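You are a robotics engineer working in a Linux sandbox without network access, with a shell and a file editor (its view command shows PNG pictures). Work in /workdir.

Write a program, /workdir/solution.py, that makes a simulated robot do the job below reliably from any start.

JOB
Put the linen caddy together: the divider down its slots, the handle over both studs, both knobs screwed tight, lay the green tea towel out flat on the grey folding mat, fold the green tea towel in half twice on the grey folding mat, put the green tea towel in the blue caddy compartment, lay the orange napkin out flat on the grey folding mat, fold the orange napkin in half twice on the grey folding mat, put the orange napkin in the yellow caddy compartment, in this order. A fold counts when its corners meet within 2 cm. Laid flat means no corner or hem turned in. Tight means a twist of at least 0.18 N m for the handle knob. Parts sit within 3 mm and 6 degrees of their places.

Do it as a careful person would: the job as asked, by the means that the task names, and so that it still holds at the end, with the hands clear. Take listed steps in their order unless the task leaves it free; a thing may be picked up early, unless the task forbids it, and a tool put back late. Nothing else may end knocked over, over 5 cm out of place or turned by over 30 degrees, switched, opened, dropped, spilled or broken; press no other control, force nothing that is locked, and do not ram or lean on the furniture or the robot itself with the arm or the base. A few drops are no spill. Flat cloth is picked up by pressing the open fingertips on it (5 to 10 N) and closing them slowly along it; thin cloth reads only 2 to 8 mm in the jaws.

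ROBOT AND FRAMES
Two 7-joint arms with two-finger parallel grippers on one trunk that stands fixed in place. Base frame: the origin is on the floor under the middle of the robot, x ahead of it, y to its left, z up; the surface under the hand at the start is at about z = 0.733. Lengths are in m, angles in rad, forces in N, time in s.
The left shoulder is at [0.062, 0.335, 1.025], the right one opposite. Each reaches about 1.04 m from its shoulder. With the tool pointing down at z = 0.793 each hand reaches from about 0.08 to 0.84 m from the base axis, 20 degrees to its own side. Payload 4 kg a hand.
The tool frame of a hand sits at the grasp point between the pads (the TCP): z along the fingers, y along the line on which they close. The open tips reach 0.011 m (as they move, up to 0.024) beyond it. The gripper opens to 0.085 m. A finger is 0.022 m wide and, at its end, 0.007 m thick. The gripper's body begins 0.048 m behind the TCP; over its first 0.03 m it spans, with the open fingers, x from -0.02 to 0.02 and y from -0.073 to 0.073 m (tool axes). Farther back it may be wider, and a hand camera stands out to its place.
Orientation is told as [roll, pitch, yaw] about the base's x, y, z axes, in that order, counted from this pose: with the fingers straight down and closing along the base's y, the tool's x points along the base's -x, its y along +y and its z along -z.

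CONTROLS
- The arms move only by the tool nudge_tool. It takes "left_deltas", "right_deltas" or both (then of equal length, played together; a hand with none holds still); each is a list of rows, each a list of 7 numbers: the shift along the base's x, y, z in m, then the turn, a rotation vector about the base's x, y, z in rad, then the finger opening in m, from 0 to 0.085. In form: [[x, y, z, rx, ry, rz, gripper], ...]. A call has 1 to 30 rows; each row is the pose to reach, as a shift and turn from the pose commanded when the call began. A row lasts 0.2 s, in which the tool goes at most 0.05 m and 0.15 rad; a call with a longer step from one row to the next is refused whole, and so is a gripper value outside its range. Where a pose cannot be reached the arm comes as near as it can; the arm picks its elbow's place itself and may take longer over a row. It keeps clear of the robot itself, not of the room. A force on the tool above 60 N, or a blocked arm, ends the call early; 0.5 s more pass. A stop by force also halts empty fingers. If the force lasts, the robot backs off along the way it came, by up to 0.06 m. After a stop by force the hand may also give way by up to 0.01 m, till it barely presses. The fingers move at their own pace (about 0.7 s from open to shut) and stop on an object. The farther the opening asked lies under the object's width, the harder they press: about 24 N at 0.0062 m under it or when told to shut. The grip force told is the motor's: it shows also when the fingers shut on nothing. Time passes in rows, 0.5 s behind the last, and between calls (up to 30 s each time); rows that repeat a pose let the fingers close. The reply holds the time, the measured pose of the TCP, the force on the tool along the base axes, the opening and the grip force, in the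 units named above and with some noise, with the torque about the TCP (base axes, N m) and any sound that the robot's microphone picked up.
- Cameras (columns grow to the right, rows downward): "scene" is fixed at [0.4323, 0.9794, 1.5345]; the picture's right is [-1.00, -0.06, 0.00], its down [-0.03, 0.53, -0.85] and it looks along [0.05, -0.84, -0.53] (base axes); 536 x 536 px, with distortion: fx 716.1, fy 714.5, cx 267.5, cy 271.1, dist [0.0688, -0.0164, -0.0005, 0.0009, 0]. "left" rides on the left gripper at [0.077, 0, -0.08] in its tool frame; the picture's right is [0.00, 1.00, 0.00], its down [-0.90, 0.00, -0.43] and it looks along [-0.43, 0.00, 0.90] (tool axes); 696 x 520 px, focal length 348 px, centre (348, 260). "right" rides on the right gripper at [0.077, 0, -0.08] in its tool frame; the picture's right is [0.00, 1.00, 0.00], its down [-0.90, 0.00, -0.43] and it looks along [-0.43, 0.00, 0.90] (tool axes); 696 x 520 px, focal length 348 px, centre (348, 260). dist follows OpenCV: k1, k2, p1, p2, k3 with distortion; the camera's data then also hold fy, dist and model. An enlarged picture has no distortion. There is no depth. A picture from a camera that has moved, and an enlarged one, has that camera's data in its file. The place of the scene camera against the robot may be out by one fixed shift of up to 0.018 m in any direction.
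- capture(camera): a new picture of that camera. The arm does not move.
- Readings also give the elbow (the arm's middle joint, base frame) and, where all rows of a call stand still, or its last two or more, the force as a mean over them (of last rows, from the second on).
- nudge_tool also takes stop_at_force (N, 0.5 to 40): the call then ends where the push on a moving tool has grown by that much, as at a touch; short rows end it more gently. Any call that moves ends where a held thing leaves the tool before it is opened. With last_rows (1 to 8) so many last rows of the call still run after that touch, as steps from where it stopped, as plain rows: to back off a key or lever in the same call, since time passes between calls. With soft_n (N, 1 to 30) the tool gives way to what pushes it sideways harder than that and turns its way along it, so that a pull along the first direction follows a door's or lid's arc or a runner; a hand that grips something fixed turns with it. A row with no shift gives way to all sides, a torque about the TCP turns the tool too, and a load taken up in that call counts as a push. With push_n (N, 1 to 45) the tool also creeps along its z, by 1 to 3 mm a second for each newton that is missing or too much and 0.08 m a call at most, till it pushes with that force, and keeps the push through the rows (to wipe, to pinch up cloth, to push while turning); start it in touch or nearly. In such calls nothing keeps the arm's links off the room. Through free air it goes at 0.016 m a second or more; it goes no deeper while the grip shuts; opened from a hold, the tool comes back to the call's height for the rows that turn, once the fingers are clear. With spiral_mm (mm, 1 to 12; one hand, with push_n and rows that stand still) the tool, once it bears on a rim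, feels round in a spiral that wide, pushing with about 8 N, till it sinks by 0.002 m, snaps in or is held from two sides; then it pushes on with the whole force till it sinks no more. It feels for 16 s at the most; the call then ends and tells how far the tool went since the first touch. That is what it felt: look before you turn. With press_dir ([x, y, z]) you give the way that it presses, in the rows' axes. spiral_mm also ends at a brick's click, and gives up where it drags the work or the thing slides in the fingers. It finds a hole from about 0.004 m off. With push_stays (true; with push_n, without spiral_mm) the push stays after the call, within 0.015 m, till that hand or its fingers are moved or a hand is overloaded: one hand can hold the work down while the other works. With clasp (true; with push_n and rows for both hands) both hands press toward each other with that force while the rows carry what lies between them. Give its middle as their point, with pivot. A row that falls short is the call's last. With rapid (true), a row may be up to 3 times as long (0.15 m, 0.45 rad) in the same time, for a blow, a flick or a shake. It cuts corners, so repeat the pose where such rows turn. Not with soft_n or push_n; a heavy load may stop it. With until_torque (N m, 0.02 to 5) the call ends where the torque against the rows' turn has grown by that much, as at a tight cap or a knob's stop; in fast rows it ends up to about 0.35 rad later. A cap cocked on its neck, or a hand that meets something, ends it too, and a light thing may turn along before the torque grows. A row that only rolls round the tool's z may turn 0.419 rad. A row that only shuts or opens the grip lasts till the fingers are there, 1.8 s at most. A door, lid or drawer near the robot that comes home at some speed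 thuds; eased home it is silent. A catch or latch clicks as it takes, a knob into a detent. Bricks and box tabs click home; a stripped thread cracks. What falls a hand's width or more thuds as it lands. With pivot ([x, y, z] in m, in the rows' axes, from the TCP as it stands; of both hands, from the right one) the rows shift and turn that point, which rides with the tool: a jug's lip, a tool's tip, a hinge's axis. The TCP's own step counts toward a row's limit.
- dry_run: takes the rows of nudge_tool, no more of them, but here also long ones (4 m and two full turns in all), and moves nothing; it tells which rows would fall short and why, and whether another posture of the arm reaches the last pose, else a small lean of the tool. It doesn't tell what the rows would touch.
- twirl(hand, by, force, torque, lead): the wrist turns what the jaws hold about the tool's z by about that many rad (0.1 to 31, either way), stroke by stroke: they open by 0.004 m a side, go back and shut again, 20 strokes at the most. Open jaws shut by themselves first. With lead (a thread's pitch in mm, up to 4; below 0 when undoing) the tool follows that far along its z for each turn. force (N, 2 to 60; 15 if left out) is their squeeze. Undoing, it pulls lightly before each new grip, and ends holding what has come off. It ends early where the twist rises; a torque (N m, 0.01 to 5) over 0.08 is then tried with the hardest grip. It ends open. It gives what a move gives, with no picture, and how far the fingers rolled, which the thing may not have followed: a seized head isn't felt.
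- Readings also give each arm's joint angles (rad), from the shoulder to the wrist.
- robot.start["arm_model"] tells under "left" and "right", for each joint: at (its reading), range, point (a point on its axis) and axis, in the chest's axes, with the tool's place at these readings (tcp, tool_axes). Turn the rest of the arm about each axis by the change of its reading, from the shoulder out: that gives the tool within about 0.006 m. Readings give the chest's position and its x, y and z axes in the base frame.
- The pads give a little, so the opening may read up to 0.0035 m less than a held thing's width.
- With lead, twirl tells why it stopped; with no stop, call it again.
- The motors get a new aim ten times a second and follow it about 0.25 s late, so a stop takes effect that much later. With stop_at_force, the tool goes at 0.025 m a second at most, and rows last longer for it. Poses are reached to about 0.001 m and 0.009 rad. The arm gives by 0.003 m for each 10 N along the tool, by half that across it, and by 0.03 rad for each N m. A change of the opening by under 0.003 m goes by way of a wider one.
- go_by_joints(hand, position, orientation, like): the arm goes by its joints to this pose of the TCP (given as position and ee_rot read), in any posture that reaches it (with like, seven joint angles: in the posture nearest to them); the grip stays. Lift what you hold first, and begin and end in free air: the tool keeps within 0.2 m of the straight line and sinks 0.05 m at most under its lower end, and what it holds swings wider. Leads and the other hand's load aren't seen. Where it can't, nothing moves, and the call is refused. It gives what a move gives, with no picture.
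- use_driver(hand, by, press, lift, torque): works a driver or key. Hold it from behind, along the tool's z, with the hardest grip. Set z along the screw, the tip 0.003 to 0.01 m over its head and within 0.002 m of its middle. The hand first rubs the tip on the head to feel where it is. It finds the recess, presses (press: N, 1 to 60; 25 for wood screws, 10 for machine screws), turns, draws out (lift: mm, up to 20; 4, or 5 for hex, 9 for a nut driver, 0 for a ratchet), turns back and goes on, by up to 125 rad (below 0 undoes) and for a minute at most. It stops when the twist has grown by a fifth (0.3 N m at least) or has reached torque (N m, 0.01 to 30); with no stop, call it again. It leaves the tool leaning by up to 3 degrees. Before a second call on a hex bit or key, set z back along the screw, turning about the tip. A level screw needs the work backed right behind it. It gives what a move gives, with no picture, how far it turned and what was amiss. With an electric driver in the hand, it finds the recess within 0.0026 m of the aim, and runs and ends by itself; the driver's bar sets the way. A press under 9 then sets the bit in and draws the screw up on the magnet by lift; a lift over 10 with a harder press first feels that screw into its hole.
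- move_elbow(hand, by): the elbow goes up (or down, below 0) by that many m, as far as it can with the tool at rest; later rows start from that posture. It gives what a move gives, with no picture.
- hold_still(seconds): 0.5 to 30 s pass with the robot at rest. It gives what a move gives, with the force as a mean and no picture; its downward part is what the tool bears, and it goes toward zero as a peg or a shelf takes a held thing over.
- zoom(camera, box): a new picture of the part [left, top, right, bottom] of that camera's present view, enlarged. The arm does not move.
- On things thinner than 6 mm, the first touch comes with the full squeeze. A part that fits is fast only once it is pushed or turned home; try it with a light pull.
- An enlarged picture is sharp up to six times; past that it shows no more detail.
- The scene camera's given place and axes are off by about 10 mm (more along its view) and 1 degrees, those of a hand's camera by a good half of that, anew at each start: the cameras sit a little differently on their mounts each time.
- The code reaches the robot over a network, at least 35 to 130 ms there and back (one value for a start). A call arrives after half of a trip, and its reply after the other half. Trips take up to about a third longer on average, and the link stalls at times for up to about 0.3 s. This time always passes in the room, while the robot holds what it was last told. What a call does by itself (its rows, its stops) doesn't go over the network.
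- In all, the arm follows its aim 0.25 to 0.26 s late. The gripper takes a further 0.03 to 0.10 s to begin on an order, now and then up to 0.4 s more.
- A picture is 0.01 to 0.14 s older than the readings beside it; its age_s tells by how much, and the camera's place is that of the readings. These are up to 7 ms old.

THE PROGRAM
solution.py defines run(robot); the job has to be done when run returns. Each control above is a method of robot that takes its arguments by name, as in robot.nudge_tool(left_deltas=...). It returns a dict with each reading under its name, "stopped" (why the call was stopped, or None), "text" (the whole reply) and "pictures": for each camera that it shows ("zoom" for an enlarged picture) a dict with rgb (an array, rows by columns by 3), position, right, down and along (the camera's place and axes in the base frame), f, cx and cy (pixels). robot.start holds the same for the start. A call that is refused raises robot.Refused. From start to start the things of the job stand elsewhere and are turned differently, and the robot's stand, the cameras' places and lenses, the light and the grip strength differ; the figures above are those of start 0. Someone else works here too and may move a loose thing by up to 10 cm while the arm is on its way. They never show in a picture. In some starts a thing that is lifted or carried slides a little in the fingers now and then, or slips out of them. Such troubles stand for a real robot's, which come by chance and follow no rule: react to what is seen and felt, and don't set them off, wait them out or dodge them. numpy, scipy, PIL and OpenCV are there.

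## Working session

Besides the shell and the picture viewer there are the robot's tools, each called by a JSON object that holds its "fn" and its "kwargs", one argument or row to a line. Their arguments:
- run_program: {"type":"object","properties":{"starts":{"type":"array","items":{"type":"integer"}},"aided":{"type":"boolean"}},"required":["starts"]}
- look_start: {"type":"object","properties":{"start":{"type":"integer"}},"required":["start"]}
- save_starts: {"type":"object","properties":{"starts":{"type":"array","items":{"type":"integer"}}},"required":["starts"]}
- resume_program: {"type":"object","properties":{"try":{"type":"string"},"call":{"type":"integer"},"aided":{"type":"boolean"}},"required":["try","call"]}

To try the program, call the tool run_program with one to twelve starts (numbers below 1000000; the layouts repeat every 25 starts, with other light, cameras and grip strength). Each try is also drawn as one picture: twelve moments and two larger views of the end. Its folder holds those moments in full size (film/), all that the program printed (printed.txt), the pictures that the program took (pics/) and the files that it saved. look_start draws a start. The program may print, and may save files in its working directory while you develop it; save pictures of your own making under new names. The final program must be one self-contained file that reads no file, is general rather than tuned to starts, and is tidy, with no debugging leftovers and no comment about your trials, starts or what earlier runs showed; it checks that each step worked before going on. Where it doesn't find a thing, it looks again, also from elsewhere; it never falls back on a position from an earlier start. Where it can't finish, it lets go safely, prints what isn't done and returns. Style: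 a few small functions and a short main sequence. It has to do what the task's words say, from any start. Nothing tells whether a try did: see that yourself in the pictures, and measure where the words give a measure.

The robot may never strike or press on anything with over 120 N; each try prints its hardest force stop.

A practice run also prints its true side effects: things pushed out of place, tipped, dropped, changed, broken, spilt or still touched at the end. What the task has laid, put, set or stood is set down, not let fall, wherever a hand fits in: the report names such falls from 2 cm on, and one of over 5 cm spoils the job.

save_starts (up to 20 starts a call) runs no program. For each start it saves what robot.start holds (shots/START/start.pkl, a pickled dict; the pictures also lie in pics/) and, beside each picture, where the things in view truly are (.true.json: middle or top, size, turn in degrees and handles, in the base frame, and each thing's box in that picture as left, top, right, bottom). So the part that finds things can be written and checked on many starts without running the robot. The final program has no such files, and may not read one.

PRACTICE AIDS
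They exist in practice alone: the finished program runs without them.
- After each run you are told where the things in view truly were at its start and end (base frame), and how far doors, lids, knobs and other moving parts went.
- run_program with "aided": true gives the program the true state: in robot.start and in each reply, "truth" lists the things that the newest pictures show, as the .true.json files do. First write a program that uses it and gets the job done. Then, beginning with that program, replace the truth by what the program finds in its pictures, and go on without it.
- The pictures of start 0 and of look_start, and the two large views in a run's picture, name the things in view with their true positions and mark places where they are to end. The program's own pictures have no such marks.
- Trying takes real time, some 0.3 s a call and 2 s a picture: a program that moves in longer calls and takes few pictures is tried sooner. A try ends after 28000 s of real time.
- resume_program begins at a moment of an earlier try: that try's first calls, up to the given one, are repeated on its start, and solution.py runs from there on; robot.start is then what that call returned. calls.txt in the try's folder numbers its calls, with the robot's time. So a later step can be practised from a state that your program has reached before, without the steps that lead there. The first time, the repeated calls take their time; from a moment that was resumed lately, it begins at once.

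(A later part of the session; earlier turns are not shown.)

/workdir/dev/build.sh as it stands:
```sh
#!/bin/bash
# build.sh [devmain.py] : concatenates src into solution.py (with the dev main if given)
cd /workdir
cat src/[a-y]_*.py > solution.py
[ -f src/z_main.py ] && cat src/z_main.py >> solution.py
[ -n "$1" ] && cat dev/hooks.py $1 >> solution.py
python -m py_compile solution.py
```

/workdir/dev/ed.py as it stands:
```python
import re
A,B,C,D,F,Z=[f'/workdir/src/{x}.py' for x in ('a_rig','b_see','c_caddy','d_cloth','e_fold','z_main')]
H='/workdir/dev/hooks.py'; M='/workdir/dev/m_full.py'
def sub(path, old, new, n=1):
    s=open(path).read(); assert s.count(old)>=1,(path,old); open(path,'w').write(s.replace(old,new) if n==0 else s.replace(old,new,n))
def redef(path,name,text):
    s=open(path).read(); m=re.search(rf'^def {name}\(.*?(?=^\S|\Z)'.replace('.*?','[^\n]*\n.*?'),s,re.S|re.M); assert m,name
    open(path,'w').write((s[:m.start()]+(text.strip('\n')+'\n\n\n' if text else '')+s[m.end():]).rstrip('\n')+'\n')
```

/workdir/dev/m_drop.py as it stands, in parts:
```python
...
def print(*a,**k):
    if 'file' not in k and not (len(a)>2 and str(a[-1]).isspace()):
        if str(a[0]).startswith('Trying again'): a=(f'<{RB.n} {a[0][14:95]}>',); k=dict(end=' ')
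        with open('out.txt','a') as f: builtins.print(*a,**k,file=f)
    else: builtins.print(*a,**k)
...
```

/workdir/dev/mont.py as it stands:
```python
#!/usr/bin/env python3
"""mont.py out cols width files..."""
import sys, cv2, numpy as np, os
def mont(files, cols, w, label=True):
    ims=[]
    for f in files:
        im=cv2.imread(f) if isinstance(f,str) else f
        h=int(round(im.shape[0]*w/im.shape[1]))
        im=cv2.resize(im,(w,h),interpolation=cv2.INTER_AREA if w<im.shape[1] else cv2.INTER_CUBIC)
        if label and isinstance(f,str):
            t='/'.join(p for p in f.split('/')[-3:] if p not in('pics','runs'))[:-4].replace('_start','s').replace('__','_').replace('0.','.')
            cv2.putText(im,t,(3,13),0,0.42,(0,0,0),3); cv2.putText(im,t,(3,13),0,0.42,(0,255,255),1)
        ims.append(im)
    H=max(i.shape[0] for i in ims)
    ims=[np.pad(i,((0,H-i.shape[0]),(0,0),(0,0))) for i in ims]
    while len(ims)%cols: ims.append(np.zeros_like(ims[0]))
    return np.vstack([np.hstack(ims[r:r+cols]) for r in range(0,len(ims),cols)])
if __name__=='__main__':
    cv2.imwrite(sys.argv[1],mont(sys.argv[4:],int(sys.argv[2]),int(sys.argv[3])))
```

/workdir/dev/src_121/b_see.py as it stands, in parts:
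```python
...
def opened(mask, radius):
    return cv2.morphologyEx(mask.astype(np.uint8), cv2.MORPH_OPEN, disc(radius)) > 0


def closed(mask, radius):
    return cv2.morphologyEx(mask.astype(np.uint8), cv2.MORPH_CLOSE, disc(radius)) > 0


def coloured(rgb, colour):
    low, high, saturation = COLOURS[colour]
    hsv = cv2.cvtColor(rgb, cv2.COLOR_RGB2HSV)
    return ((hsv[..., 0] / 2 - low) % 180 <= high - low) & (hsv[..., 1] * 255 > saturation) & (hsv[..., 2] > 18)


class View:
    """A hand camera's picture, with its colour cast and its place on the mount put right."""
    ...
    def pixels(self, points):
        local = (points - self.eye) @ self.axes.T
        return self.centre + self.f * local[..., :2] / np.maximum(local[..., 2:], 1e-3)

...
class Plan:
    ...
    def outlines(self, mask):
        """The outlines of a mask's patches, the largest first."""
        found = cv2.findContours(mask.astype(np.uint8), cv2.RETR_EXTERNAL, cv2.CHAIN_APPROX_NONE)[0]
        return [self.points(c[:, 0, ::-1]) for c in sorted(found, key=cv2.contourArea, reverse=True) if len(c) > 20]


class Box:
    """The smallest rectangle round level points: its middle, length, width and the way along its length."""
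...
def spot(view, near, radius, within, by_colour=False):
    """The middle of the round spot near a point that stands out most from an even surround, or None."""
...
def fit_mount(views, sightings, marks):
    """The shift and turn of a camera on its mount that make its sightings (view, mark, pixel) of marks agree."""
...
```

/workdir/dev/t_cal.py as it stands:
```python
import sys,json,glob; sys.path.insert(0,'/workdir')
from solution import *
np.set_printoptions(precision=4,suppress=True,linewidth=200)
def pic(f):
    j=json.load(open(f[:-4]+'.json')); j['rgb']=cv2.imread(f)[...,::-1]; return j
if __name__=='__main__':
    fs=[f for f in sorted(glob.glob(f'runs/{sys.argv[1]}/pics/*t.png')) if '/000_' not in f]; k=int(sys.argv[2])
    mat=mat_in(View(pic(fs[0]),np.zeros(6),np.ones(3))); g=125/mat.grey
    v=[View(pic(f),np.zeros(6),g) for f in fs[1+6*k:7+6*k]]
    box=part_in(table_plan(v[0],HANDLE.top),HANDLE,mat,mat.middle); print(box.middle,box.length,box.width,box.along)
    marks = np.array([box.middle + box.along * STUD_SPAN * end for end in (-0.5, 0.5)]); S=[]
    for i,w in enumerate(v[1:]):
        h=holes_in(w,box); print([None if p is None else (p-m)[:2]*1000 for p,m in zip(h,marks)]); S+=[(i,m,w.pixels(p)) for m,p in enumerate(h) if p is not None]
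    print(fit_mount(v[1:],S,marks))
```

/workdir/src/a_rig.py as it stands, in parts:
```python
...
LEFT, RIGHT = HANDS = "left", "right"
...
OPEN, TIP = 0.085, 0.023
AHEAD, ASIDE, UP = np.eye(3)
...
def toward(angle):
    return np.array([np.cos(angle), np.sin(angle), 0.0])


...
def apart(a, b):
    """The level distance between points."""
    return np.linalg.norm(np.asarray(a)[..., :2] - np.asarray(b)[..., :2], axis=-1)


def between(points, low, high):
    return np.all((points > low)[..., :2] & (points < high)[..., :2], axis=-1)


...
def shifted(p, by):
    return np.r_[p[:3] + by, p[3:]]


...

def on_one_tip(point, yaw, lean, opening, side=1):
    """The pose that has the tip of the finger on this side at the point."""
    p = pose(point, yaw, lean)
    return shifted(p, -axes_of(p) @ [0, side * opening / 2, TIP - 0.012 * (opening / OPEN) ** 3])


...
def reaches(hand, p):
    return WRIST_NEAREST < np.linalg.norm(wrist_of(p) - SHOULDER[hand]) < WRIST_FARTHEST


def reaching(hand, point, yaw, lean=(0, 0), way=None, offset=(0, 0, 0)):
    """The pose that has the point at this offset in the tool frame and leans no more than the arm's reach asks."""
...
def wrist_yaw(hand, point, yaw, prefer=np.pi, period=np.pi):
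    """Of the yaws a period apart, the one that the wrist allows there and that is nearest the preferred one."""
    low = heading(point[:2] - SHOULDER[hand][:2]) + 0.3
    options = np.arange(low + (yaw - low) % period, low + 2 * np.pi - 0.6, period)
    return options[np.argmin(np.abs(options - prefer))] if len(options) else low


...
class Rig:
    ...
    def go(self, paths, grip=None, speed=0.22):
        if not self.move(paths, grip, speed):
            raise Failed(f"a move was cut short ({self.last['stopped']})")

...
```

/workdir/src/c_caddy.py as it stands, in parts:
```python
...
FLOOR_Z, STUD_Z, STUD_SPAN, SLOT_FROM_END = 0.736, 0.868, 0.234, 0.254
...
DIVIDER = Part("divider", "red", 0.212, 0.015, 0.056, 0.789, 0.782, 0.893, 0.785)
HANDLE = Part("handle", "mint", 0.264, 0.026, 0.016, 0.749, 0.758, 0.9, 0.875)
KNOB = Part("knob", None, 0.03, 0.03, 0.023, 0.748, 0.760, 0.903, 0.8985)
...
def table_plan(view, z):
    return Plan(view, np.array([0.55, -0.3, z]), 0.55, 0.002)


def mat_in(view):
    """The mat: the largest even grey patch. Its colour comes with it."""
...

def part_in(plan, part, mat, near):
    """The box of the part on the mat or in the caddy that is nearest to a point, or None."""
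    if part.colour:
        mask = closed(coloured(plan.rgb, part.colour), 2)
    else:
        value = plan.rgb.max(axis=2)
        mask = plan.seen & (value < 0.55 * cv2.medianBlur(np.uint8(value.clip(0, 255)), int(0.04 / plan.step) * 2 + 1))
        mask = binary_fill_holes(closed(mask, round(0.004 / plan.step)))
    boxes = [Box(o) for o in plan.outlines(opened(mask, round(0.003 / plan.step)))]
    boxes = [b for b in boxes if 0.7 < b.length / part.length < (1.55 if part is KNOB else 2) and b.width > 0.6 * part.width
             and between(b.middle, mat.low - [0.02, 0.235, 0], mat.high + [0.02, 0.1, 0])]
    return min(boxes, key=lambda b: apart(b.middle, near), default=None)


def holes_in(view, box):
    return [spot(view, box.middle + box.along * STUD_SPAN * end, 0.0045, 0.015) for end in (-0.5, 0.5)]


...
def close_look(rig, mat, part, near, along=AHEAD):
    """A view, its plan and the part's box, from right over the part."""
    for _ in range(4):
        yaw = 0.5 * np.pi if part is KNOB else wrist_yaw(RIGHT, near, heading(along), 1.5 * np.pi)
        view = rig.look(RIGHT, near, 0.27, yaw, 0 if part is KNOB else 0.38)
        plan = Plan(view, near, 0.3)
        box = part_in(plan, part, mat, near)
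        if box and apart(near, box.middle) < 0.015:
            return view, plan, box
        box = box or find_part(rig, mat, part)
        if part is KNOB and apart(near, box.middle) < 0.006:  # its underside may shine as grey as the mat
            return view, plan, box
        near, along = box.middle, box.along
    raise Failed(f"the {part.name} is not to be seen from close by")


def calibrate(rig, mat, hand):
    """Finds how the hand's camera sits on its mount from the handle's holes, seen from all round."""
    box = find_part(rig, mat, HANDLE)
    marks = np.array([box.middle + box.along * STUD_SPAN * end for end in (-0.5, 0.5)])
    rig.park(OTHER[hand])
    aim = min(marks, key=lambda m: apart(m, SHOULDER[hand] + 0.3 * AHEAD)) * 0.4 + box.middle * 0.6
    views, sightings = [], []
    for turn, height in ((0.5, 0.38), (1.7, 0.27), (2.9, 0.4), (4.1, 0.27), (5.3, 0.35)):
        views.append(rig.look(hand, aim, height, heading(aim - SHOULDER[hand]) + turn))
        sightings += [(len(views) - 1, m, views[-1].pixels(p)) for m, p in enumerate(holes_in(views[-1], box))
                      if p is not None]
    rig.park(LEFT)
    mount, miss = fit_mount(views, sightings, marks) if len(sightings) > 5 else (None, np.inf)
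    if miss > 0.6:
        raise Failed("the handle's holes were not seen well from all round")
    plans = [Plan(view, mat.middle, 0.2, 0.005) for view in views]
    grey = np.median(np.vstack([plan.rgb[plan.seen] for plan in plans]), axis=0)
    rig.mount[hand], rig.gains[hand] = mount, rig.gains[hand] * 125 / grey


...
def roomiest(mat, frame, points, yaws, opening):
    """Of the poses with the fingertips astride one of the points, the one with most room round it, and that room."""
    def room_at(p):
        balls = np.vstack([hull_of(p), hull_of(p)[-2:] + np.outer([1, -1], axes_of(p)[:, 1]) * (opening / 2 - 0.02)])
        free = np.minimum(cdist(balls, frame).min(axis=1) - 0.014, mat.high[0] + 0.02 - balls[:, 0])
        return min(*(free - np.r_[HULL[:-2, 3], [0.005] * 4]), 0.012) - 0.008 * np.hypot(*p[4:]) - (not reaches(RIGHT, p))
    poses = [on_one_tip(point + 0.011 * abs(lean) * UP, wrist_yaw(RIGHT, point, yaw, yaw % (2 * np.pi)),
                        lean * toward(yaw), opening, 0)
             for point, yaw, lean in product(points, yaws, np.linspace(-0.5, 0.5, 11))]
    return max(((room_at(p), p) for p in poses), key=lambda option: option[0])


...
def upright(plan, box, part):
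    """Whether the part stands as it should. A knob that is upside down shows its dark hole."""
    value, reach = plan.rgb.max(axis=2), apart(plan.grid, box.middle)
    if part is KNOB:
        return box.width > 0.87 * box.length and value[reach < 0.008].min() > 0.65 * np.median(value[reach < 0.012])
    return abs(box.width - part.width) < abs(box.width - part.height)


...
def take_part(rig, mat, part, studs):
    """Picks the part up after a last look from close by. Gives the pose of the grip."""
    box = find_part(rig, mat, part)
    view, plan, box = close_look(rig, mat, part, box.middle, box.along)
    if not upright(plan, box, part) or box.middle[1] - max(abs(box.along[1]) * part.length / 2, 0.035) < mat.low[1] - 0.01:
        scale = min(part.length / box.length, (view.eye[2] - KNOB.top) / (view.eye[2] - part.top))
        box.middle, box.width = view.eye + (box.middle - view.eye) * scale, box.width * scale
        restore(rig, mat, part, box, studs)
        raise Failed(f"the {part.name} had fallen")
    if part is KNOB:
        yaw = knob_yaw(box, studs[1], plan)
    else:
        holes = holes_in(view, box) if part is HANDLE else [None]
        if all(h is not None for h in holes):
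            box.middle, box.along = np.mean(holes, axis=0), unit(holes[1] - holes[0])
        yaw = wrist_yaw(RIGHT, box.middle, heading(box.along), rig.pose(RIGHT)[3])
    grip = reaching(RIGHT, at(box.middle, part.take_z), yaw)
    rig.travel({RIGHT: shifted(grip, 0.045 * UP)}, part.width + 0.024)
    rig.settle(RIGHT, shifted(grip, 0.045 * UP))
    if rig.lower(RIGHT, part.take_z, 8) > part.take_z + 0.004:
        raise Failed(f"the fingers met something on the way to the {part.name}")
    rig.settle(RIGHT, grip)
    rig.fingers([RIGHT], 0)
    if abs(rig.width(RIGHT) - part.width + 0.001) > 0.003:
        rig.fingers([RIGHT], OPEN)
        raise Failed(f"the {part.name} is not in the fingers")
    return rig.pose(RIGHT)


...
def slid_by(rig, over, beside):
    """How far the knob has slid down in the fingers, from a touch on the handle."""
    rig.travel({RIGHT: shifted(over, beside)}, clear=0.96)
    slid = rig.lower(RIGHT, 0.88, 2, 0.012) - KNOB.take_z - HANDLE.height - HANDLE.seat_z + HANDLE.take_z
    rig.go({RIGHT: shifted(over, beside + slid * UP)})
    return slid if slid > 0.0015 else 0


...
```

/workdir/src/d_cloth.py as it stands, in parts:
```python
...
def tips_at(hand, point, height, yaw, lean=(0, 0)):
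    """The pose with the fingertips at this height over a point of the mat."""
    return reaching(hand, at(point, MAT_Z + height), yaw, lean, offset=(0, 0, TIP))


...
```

```bash
cd /workdir; python dev/mont.py view/a.png 4 400 runs/123_start111/v0[7-9]*.png runs/123_start101/v07*.png runs/123_start113/v13*.png runs/123_start100/v10*.png runs/123_start100/v06*.png runs/123_start113/v01*.png; sed -n 246,260p runs/123_start111/log.txt | cut -c1-130
```

```text
246 t=409.0 (1.2s) nudge_tool {'right_deltas': 9} | R p[0.3928,-0.3207,1.2075] r[0.0,0.0,0.448] F[0.3,-0.2,0.1] M[0.0,-0.01,0.0] o
247 t=409.0 (0.6s) capture {'camera': 'right'}
248 t=411.3 (1.0s) nudge_tool {'right_deltas': 4} | R p[0.5549,-0.3203,1.2086] r[0.0,0.0,0.448] F[0.7,-0.3,0.7] M[0.03,0.02,-0.04]
249 t=411.3 (0.6s) capture {'camera': 'right'}
250 t=414.7 (1.8s) nudge_tool {'right_deltas': 9} | R p[0.5379,-0.5469,1.2055] r[-0.019,0.002,1.572] F[-0.2,0.1,-1.4] M[0.01,-0.02
251 t=414.7 (0.6s) capture {'camera': 'right'}
252 t=416.9 (1.0s) nudge_tool {'right_deltas': 7} | R p[0.4978,-0.5109,0.9408] r[0.002,0.0,1.571] F[0.0,0.9,0.7] M[0.0,-0.01,0.0] 
253 t=416.9 (0.6s) capture {'camera': 'right'}
254 t=419.4 (1.7s) nudge_tool {'right_deltas': 9} | R p[0.3936,-0.3195,1.2079] r[-0.003,0.002,0.45] F[0.0,-0.6,0.2] M[-0.01,0.04,0
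255 t=419.4 (0.8s) capture {'camera': 'right'}
256 t=421.6 (1.4s) nudge_tool {'right_deltas': 4} | R p[0.5532,-0.3212,1.2073] r[0.0,0.002,0.454] F[-0.2,-0.5,-0.2] M[0.0,0.05,0.0
257 t=421.6 (0.6s) capture {'camera': 'right'}
258 t=425.2 (2.3s) nudge_tool {'right_deltas': 9} | R p[0.5396,-0.5473,1.2049] r[-0.016,0.003,1.567] F[0.8,-0.1,-0.8] M[0.01,0.03,
259 t=425.2 (0.6s) capture {'camera': 'right'}
260 t=428.0 (1.8s) nudge_tool {'right_deltas': 9} | R p[0.3552,-0.3056,1.2063] r[-0.002,0.002,0.451] F[-1.0,-0.3,0.1] M[0.02,0.01,
```

View /workdir/view/a.png

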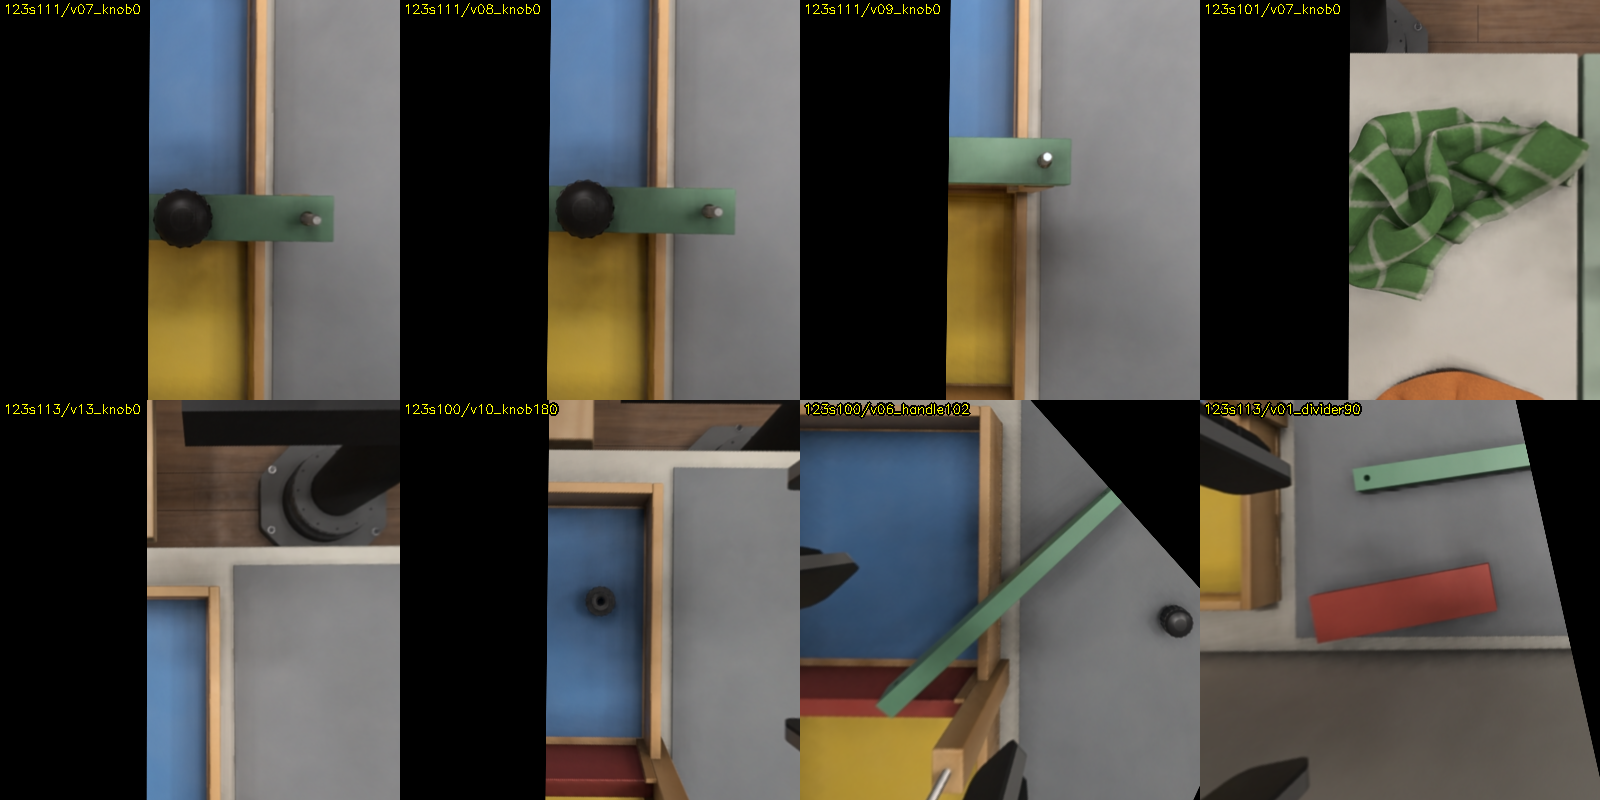

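```bash
cd /workdir; cat > /tmp/e.py <<'E'
import sys; sys.path.insert(0,'dev')
from ed import *
redef(C,'part_in','''
def part_in(plan, part, mat, near):
    """The box of the part on the mat or in the caddy that is nearest to a point, or None."""
    if part.colour:
        mask = closed(coloured(plan.rgb, part.colour), 2)
    else:
        value = plan.rgb.max(axis=2)
        around = cv2.medianBlur(np.uint8(np.where(plan.seen, value, 125).clip(0, 255)), int(0.06 / plan.step) * 2 + 1)
        mask = plan.seen & (value < 0.55 * around) & (np.ptp(plan.rgb, axis=2) < 0.25 * value + 6)
        mask = binary_fill_holes(closed(mask, round(0.004 / plan.step)))
    boxes = [Box(o) for o in plan.outlines(opened(mask, round(0.25 * part.width / plan.step)))]
    boxes = [b for b in boxes if 0.7 < b.length / part.length < 2.1 and b.width / b.length > 0.55 * part.width / part.length
             and between(b.middle, mat.low - [0.01, 0.235, 0], mat.high + [0.01, 0.1, 0])]
    return min(boxes, key=lambda b: apart(b.middle, near), default=None)
''')
sub(C,'if part is KNOB and apart(near, box.middle) < 0.006:  # its underside may shine as grey as the mat\n            return view, plan, box','if part is KNOB and apart(near, box.middle) < 0.01 and spot(view, near, 0.0035, 0.01) is not None:\n            return view, plan, box  # upside down, it shines as grey as the mat and shows only its hole')
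sub(C,'> 0.65 * np.median(value[reach','> 0.5 * np.median(value[reach')
sub(C,'''def holes_in(view, box):
    return [spot(view, box.middle + box.along * STUD_SPAN * end, 0.0045, 0.015)''','''def holes_in(view, box, within=0.015):
    return [spot(view, box.middle + box.along * STUD_SPAN * end, 0.0045, within)''')
sub(C,'enumerate(holes_in(views[-1], box))','enumerate(holes_in(views[-1], box, 0.035))')
sub(C,'if miss > 0.6:','if miss > 0.7:')
sub(C,'''    poses = [on_one_tip(point + 0.011 * abs(lean) * UP, wrist_yaw(RIGHT, point, yaw, yaw % (2 * np.pi)),
                        lean * toward(yaw), opening, 0)
''','''    poses = [reaching(RIGHT, point + 0.011 * abs(lean) * UP, wrist_yaw(RIGHT, point, yaw, yaw % (2 * np.pi)),
                      lean * toward(yaw), offset=tips_at(opening) * UP)
''')
sub(C,' - (not reaches(RIGHT, p))\n','\n')
sub(A,'''def on_one_tip(''','''def tips_at(opening):
    """How far the fingertips reach beyond the TCP."""
    return TIP - 0.012 * (opening / OPEN) ** 3


def on_one_tip(''')
sub(A,'side * opening / 2, TIP - 0.012 * (opening / OPEN) ** 3]','side * opening / 2, tips_at(opening)]')
sub(C,'scale = min(part.length / box.length, ','scale = min(max(part.length / box.length, part.width / box.width * (part is KNOB)), ')
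sub(C,'''    rig.go({RIGHT: shifted(over, beside + slid * UP)})
    return slid if slid > 0.0015 else 0''','''    rig.go({RIGHT: shifted(over, beside + slid * UP)})
    return slid if 0.0015 < slid < 0.012 else 0''')
E
python /tmp/e.py; dev/build.sh; cat > dev/t_knobs.py <<'E'
import sys; sys.path.insert(0,'/workdir/dev')
from t_cal import *
for d in sorted(glob.glob('runs/121_*')+glob.glob('runs/123_*')):
    fs=[f for f in sorted(glob.glob(d+'/pics/???_*t.png')) if '/000_' not in f]
    mat=mat_in(View(pic(fs[0]),np.zeros(6),np.ones(3)))
    if not mat: print(d,'no mat'); continue
    g=125/mat.grey; v=[View(pic(f),np.zeros(6),g) for f in fs[1:7]]
    pl=table_plan(v[0],KNOB.top); found={tuple(np.rint(np.r_[b.middle[:2],b.length,b.width]*1000).astype(int).tolist()) for x in np.linspace(-.3,.3,3) for y in np.linspace(-.45,.33,4) for b in [part_in(pl,KNOB,mat,mat.middle+[x,y,0])] if b}
    box=part_in(table_plan(v[0],HANDLE.top),HANDLE,mat,mat.middle); dv=part_in(table_plan(v[0],DIVIDER.top),DIVIDER,mat,mat.middle)
    marks = np.array([box.middle + box.along * STUD_SPAN * end for end in (-0.5, 0.5)]); S=[]
    for i,w in enumerate(v[1:]): S+=[(i,m,w.pixels(p)) for m,p in enumerate(holes_in(w,box,0.035)) if p is not None]
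    print(d[5:],found,bool(dv),len(S),round(fit_mount(v[1:],S,marks)[1],2))
E
python dev/t_knobs.py
```

```text
121_start126 {(568, -376, 31, 28), (687, -198, 34, 28)} True 10 0.44
121_start131 {(513, -295, 30, 26), (628, -260, 33, 27)} True 9 0.14
121_start132 {(340, -359, 26, 24), (674, -238, 32, 28)} True 8 0.13
121_start133 {(556, -364, 31, 28)} True 9 0.15
121_start136 {(505, -375, 30, 26), (361, -454, 28, 26)} True 9 0.3
121_start137 {(383, -170, 32, 26), (375, -229, 30, 26)} True 9 0.16
121_start138 {(530, -115, 33, 27), (489, -315, 30, 26)} True 9 0.19
121_start139 {(587, -136, 35, 27), (621, -319, 33, 28)} True 9 0.18
121_start142 set() True 9 0.14
121_start144 {(527, -461, 30, 26), (434, -419, 28, 26)} True 9 0.18
121_start145 {(444, -162, 31, 28), (432, -335, 28, 26)} True 9 0.19
121_start149 {(498, -410, 28, 27), (335, -364, 26, 24)} True 9 0.2
123_start100 {(505, -246, 31, 26), (735, -270, 34, 27)} True 9 0.27
123_start101 {(681, -190, 34, 28), (562, -369, 31, 28)} True 9 0.28
123_start107 {(335, -356, 27, 26), (669, -235, 35, 28)} True 8 0.16
123_start111 {(358, -453, 27, 27), (501, -373, 30, 26)} True 9 0.23
123_start113 {(539, -117, 30, 30), (498, -319, 28, 26)} True 8 0.18
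123_start118 {(470, -301, 28, 26), (528, -392, 32, 28)} True 9 0.23
```

```bash
cd /workdir; cat > /tmp/t.py <<'E'
import sys; sys.path.insert(0,'/workdir/dev')
from t_cal import *
out=[]
for d in ('runs/121_start142','runs/121_start133'):
    fs=[f for f in sorted(glob.glob(d+'/pics/???_*t.png')) if '/000_' not in f]
    mat=mat_in(View(pic(fs[0]),np.zeros(6),np.ones(3))); g=125/mat.grey; plan=table_plan(View(pic(fs[1]),np.zeros(6),g),KNOB.top); print(g)
    value = plan.rgb.max(axis=2)
    around = cv2.medianBlur(np.uint8(np.where(plan.seen, value, 125).clip(0, 255)), int(0.06 / plan.step) * 2 + 1)
    m=np.dstack([value < 0.55 * around,np.ptp(plan.rgb, axis=2) < 0.25 * value + 6,plan.seen])*255
    out.append(np.hstack([plan.rgb[120:420,200:480].clip(0,255),m[120:420,200:480]]))
cv2.imwrite('view/a.png',cv2.resize(np.uint8(np.hstack(out))[...,::-1],None,fx=1.4,fy=1.4))
E
python /tmp/t.py
```

```text
[0.821  0.8169 0.7952]
[0.8639 0.8956 0.9614]
```

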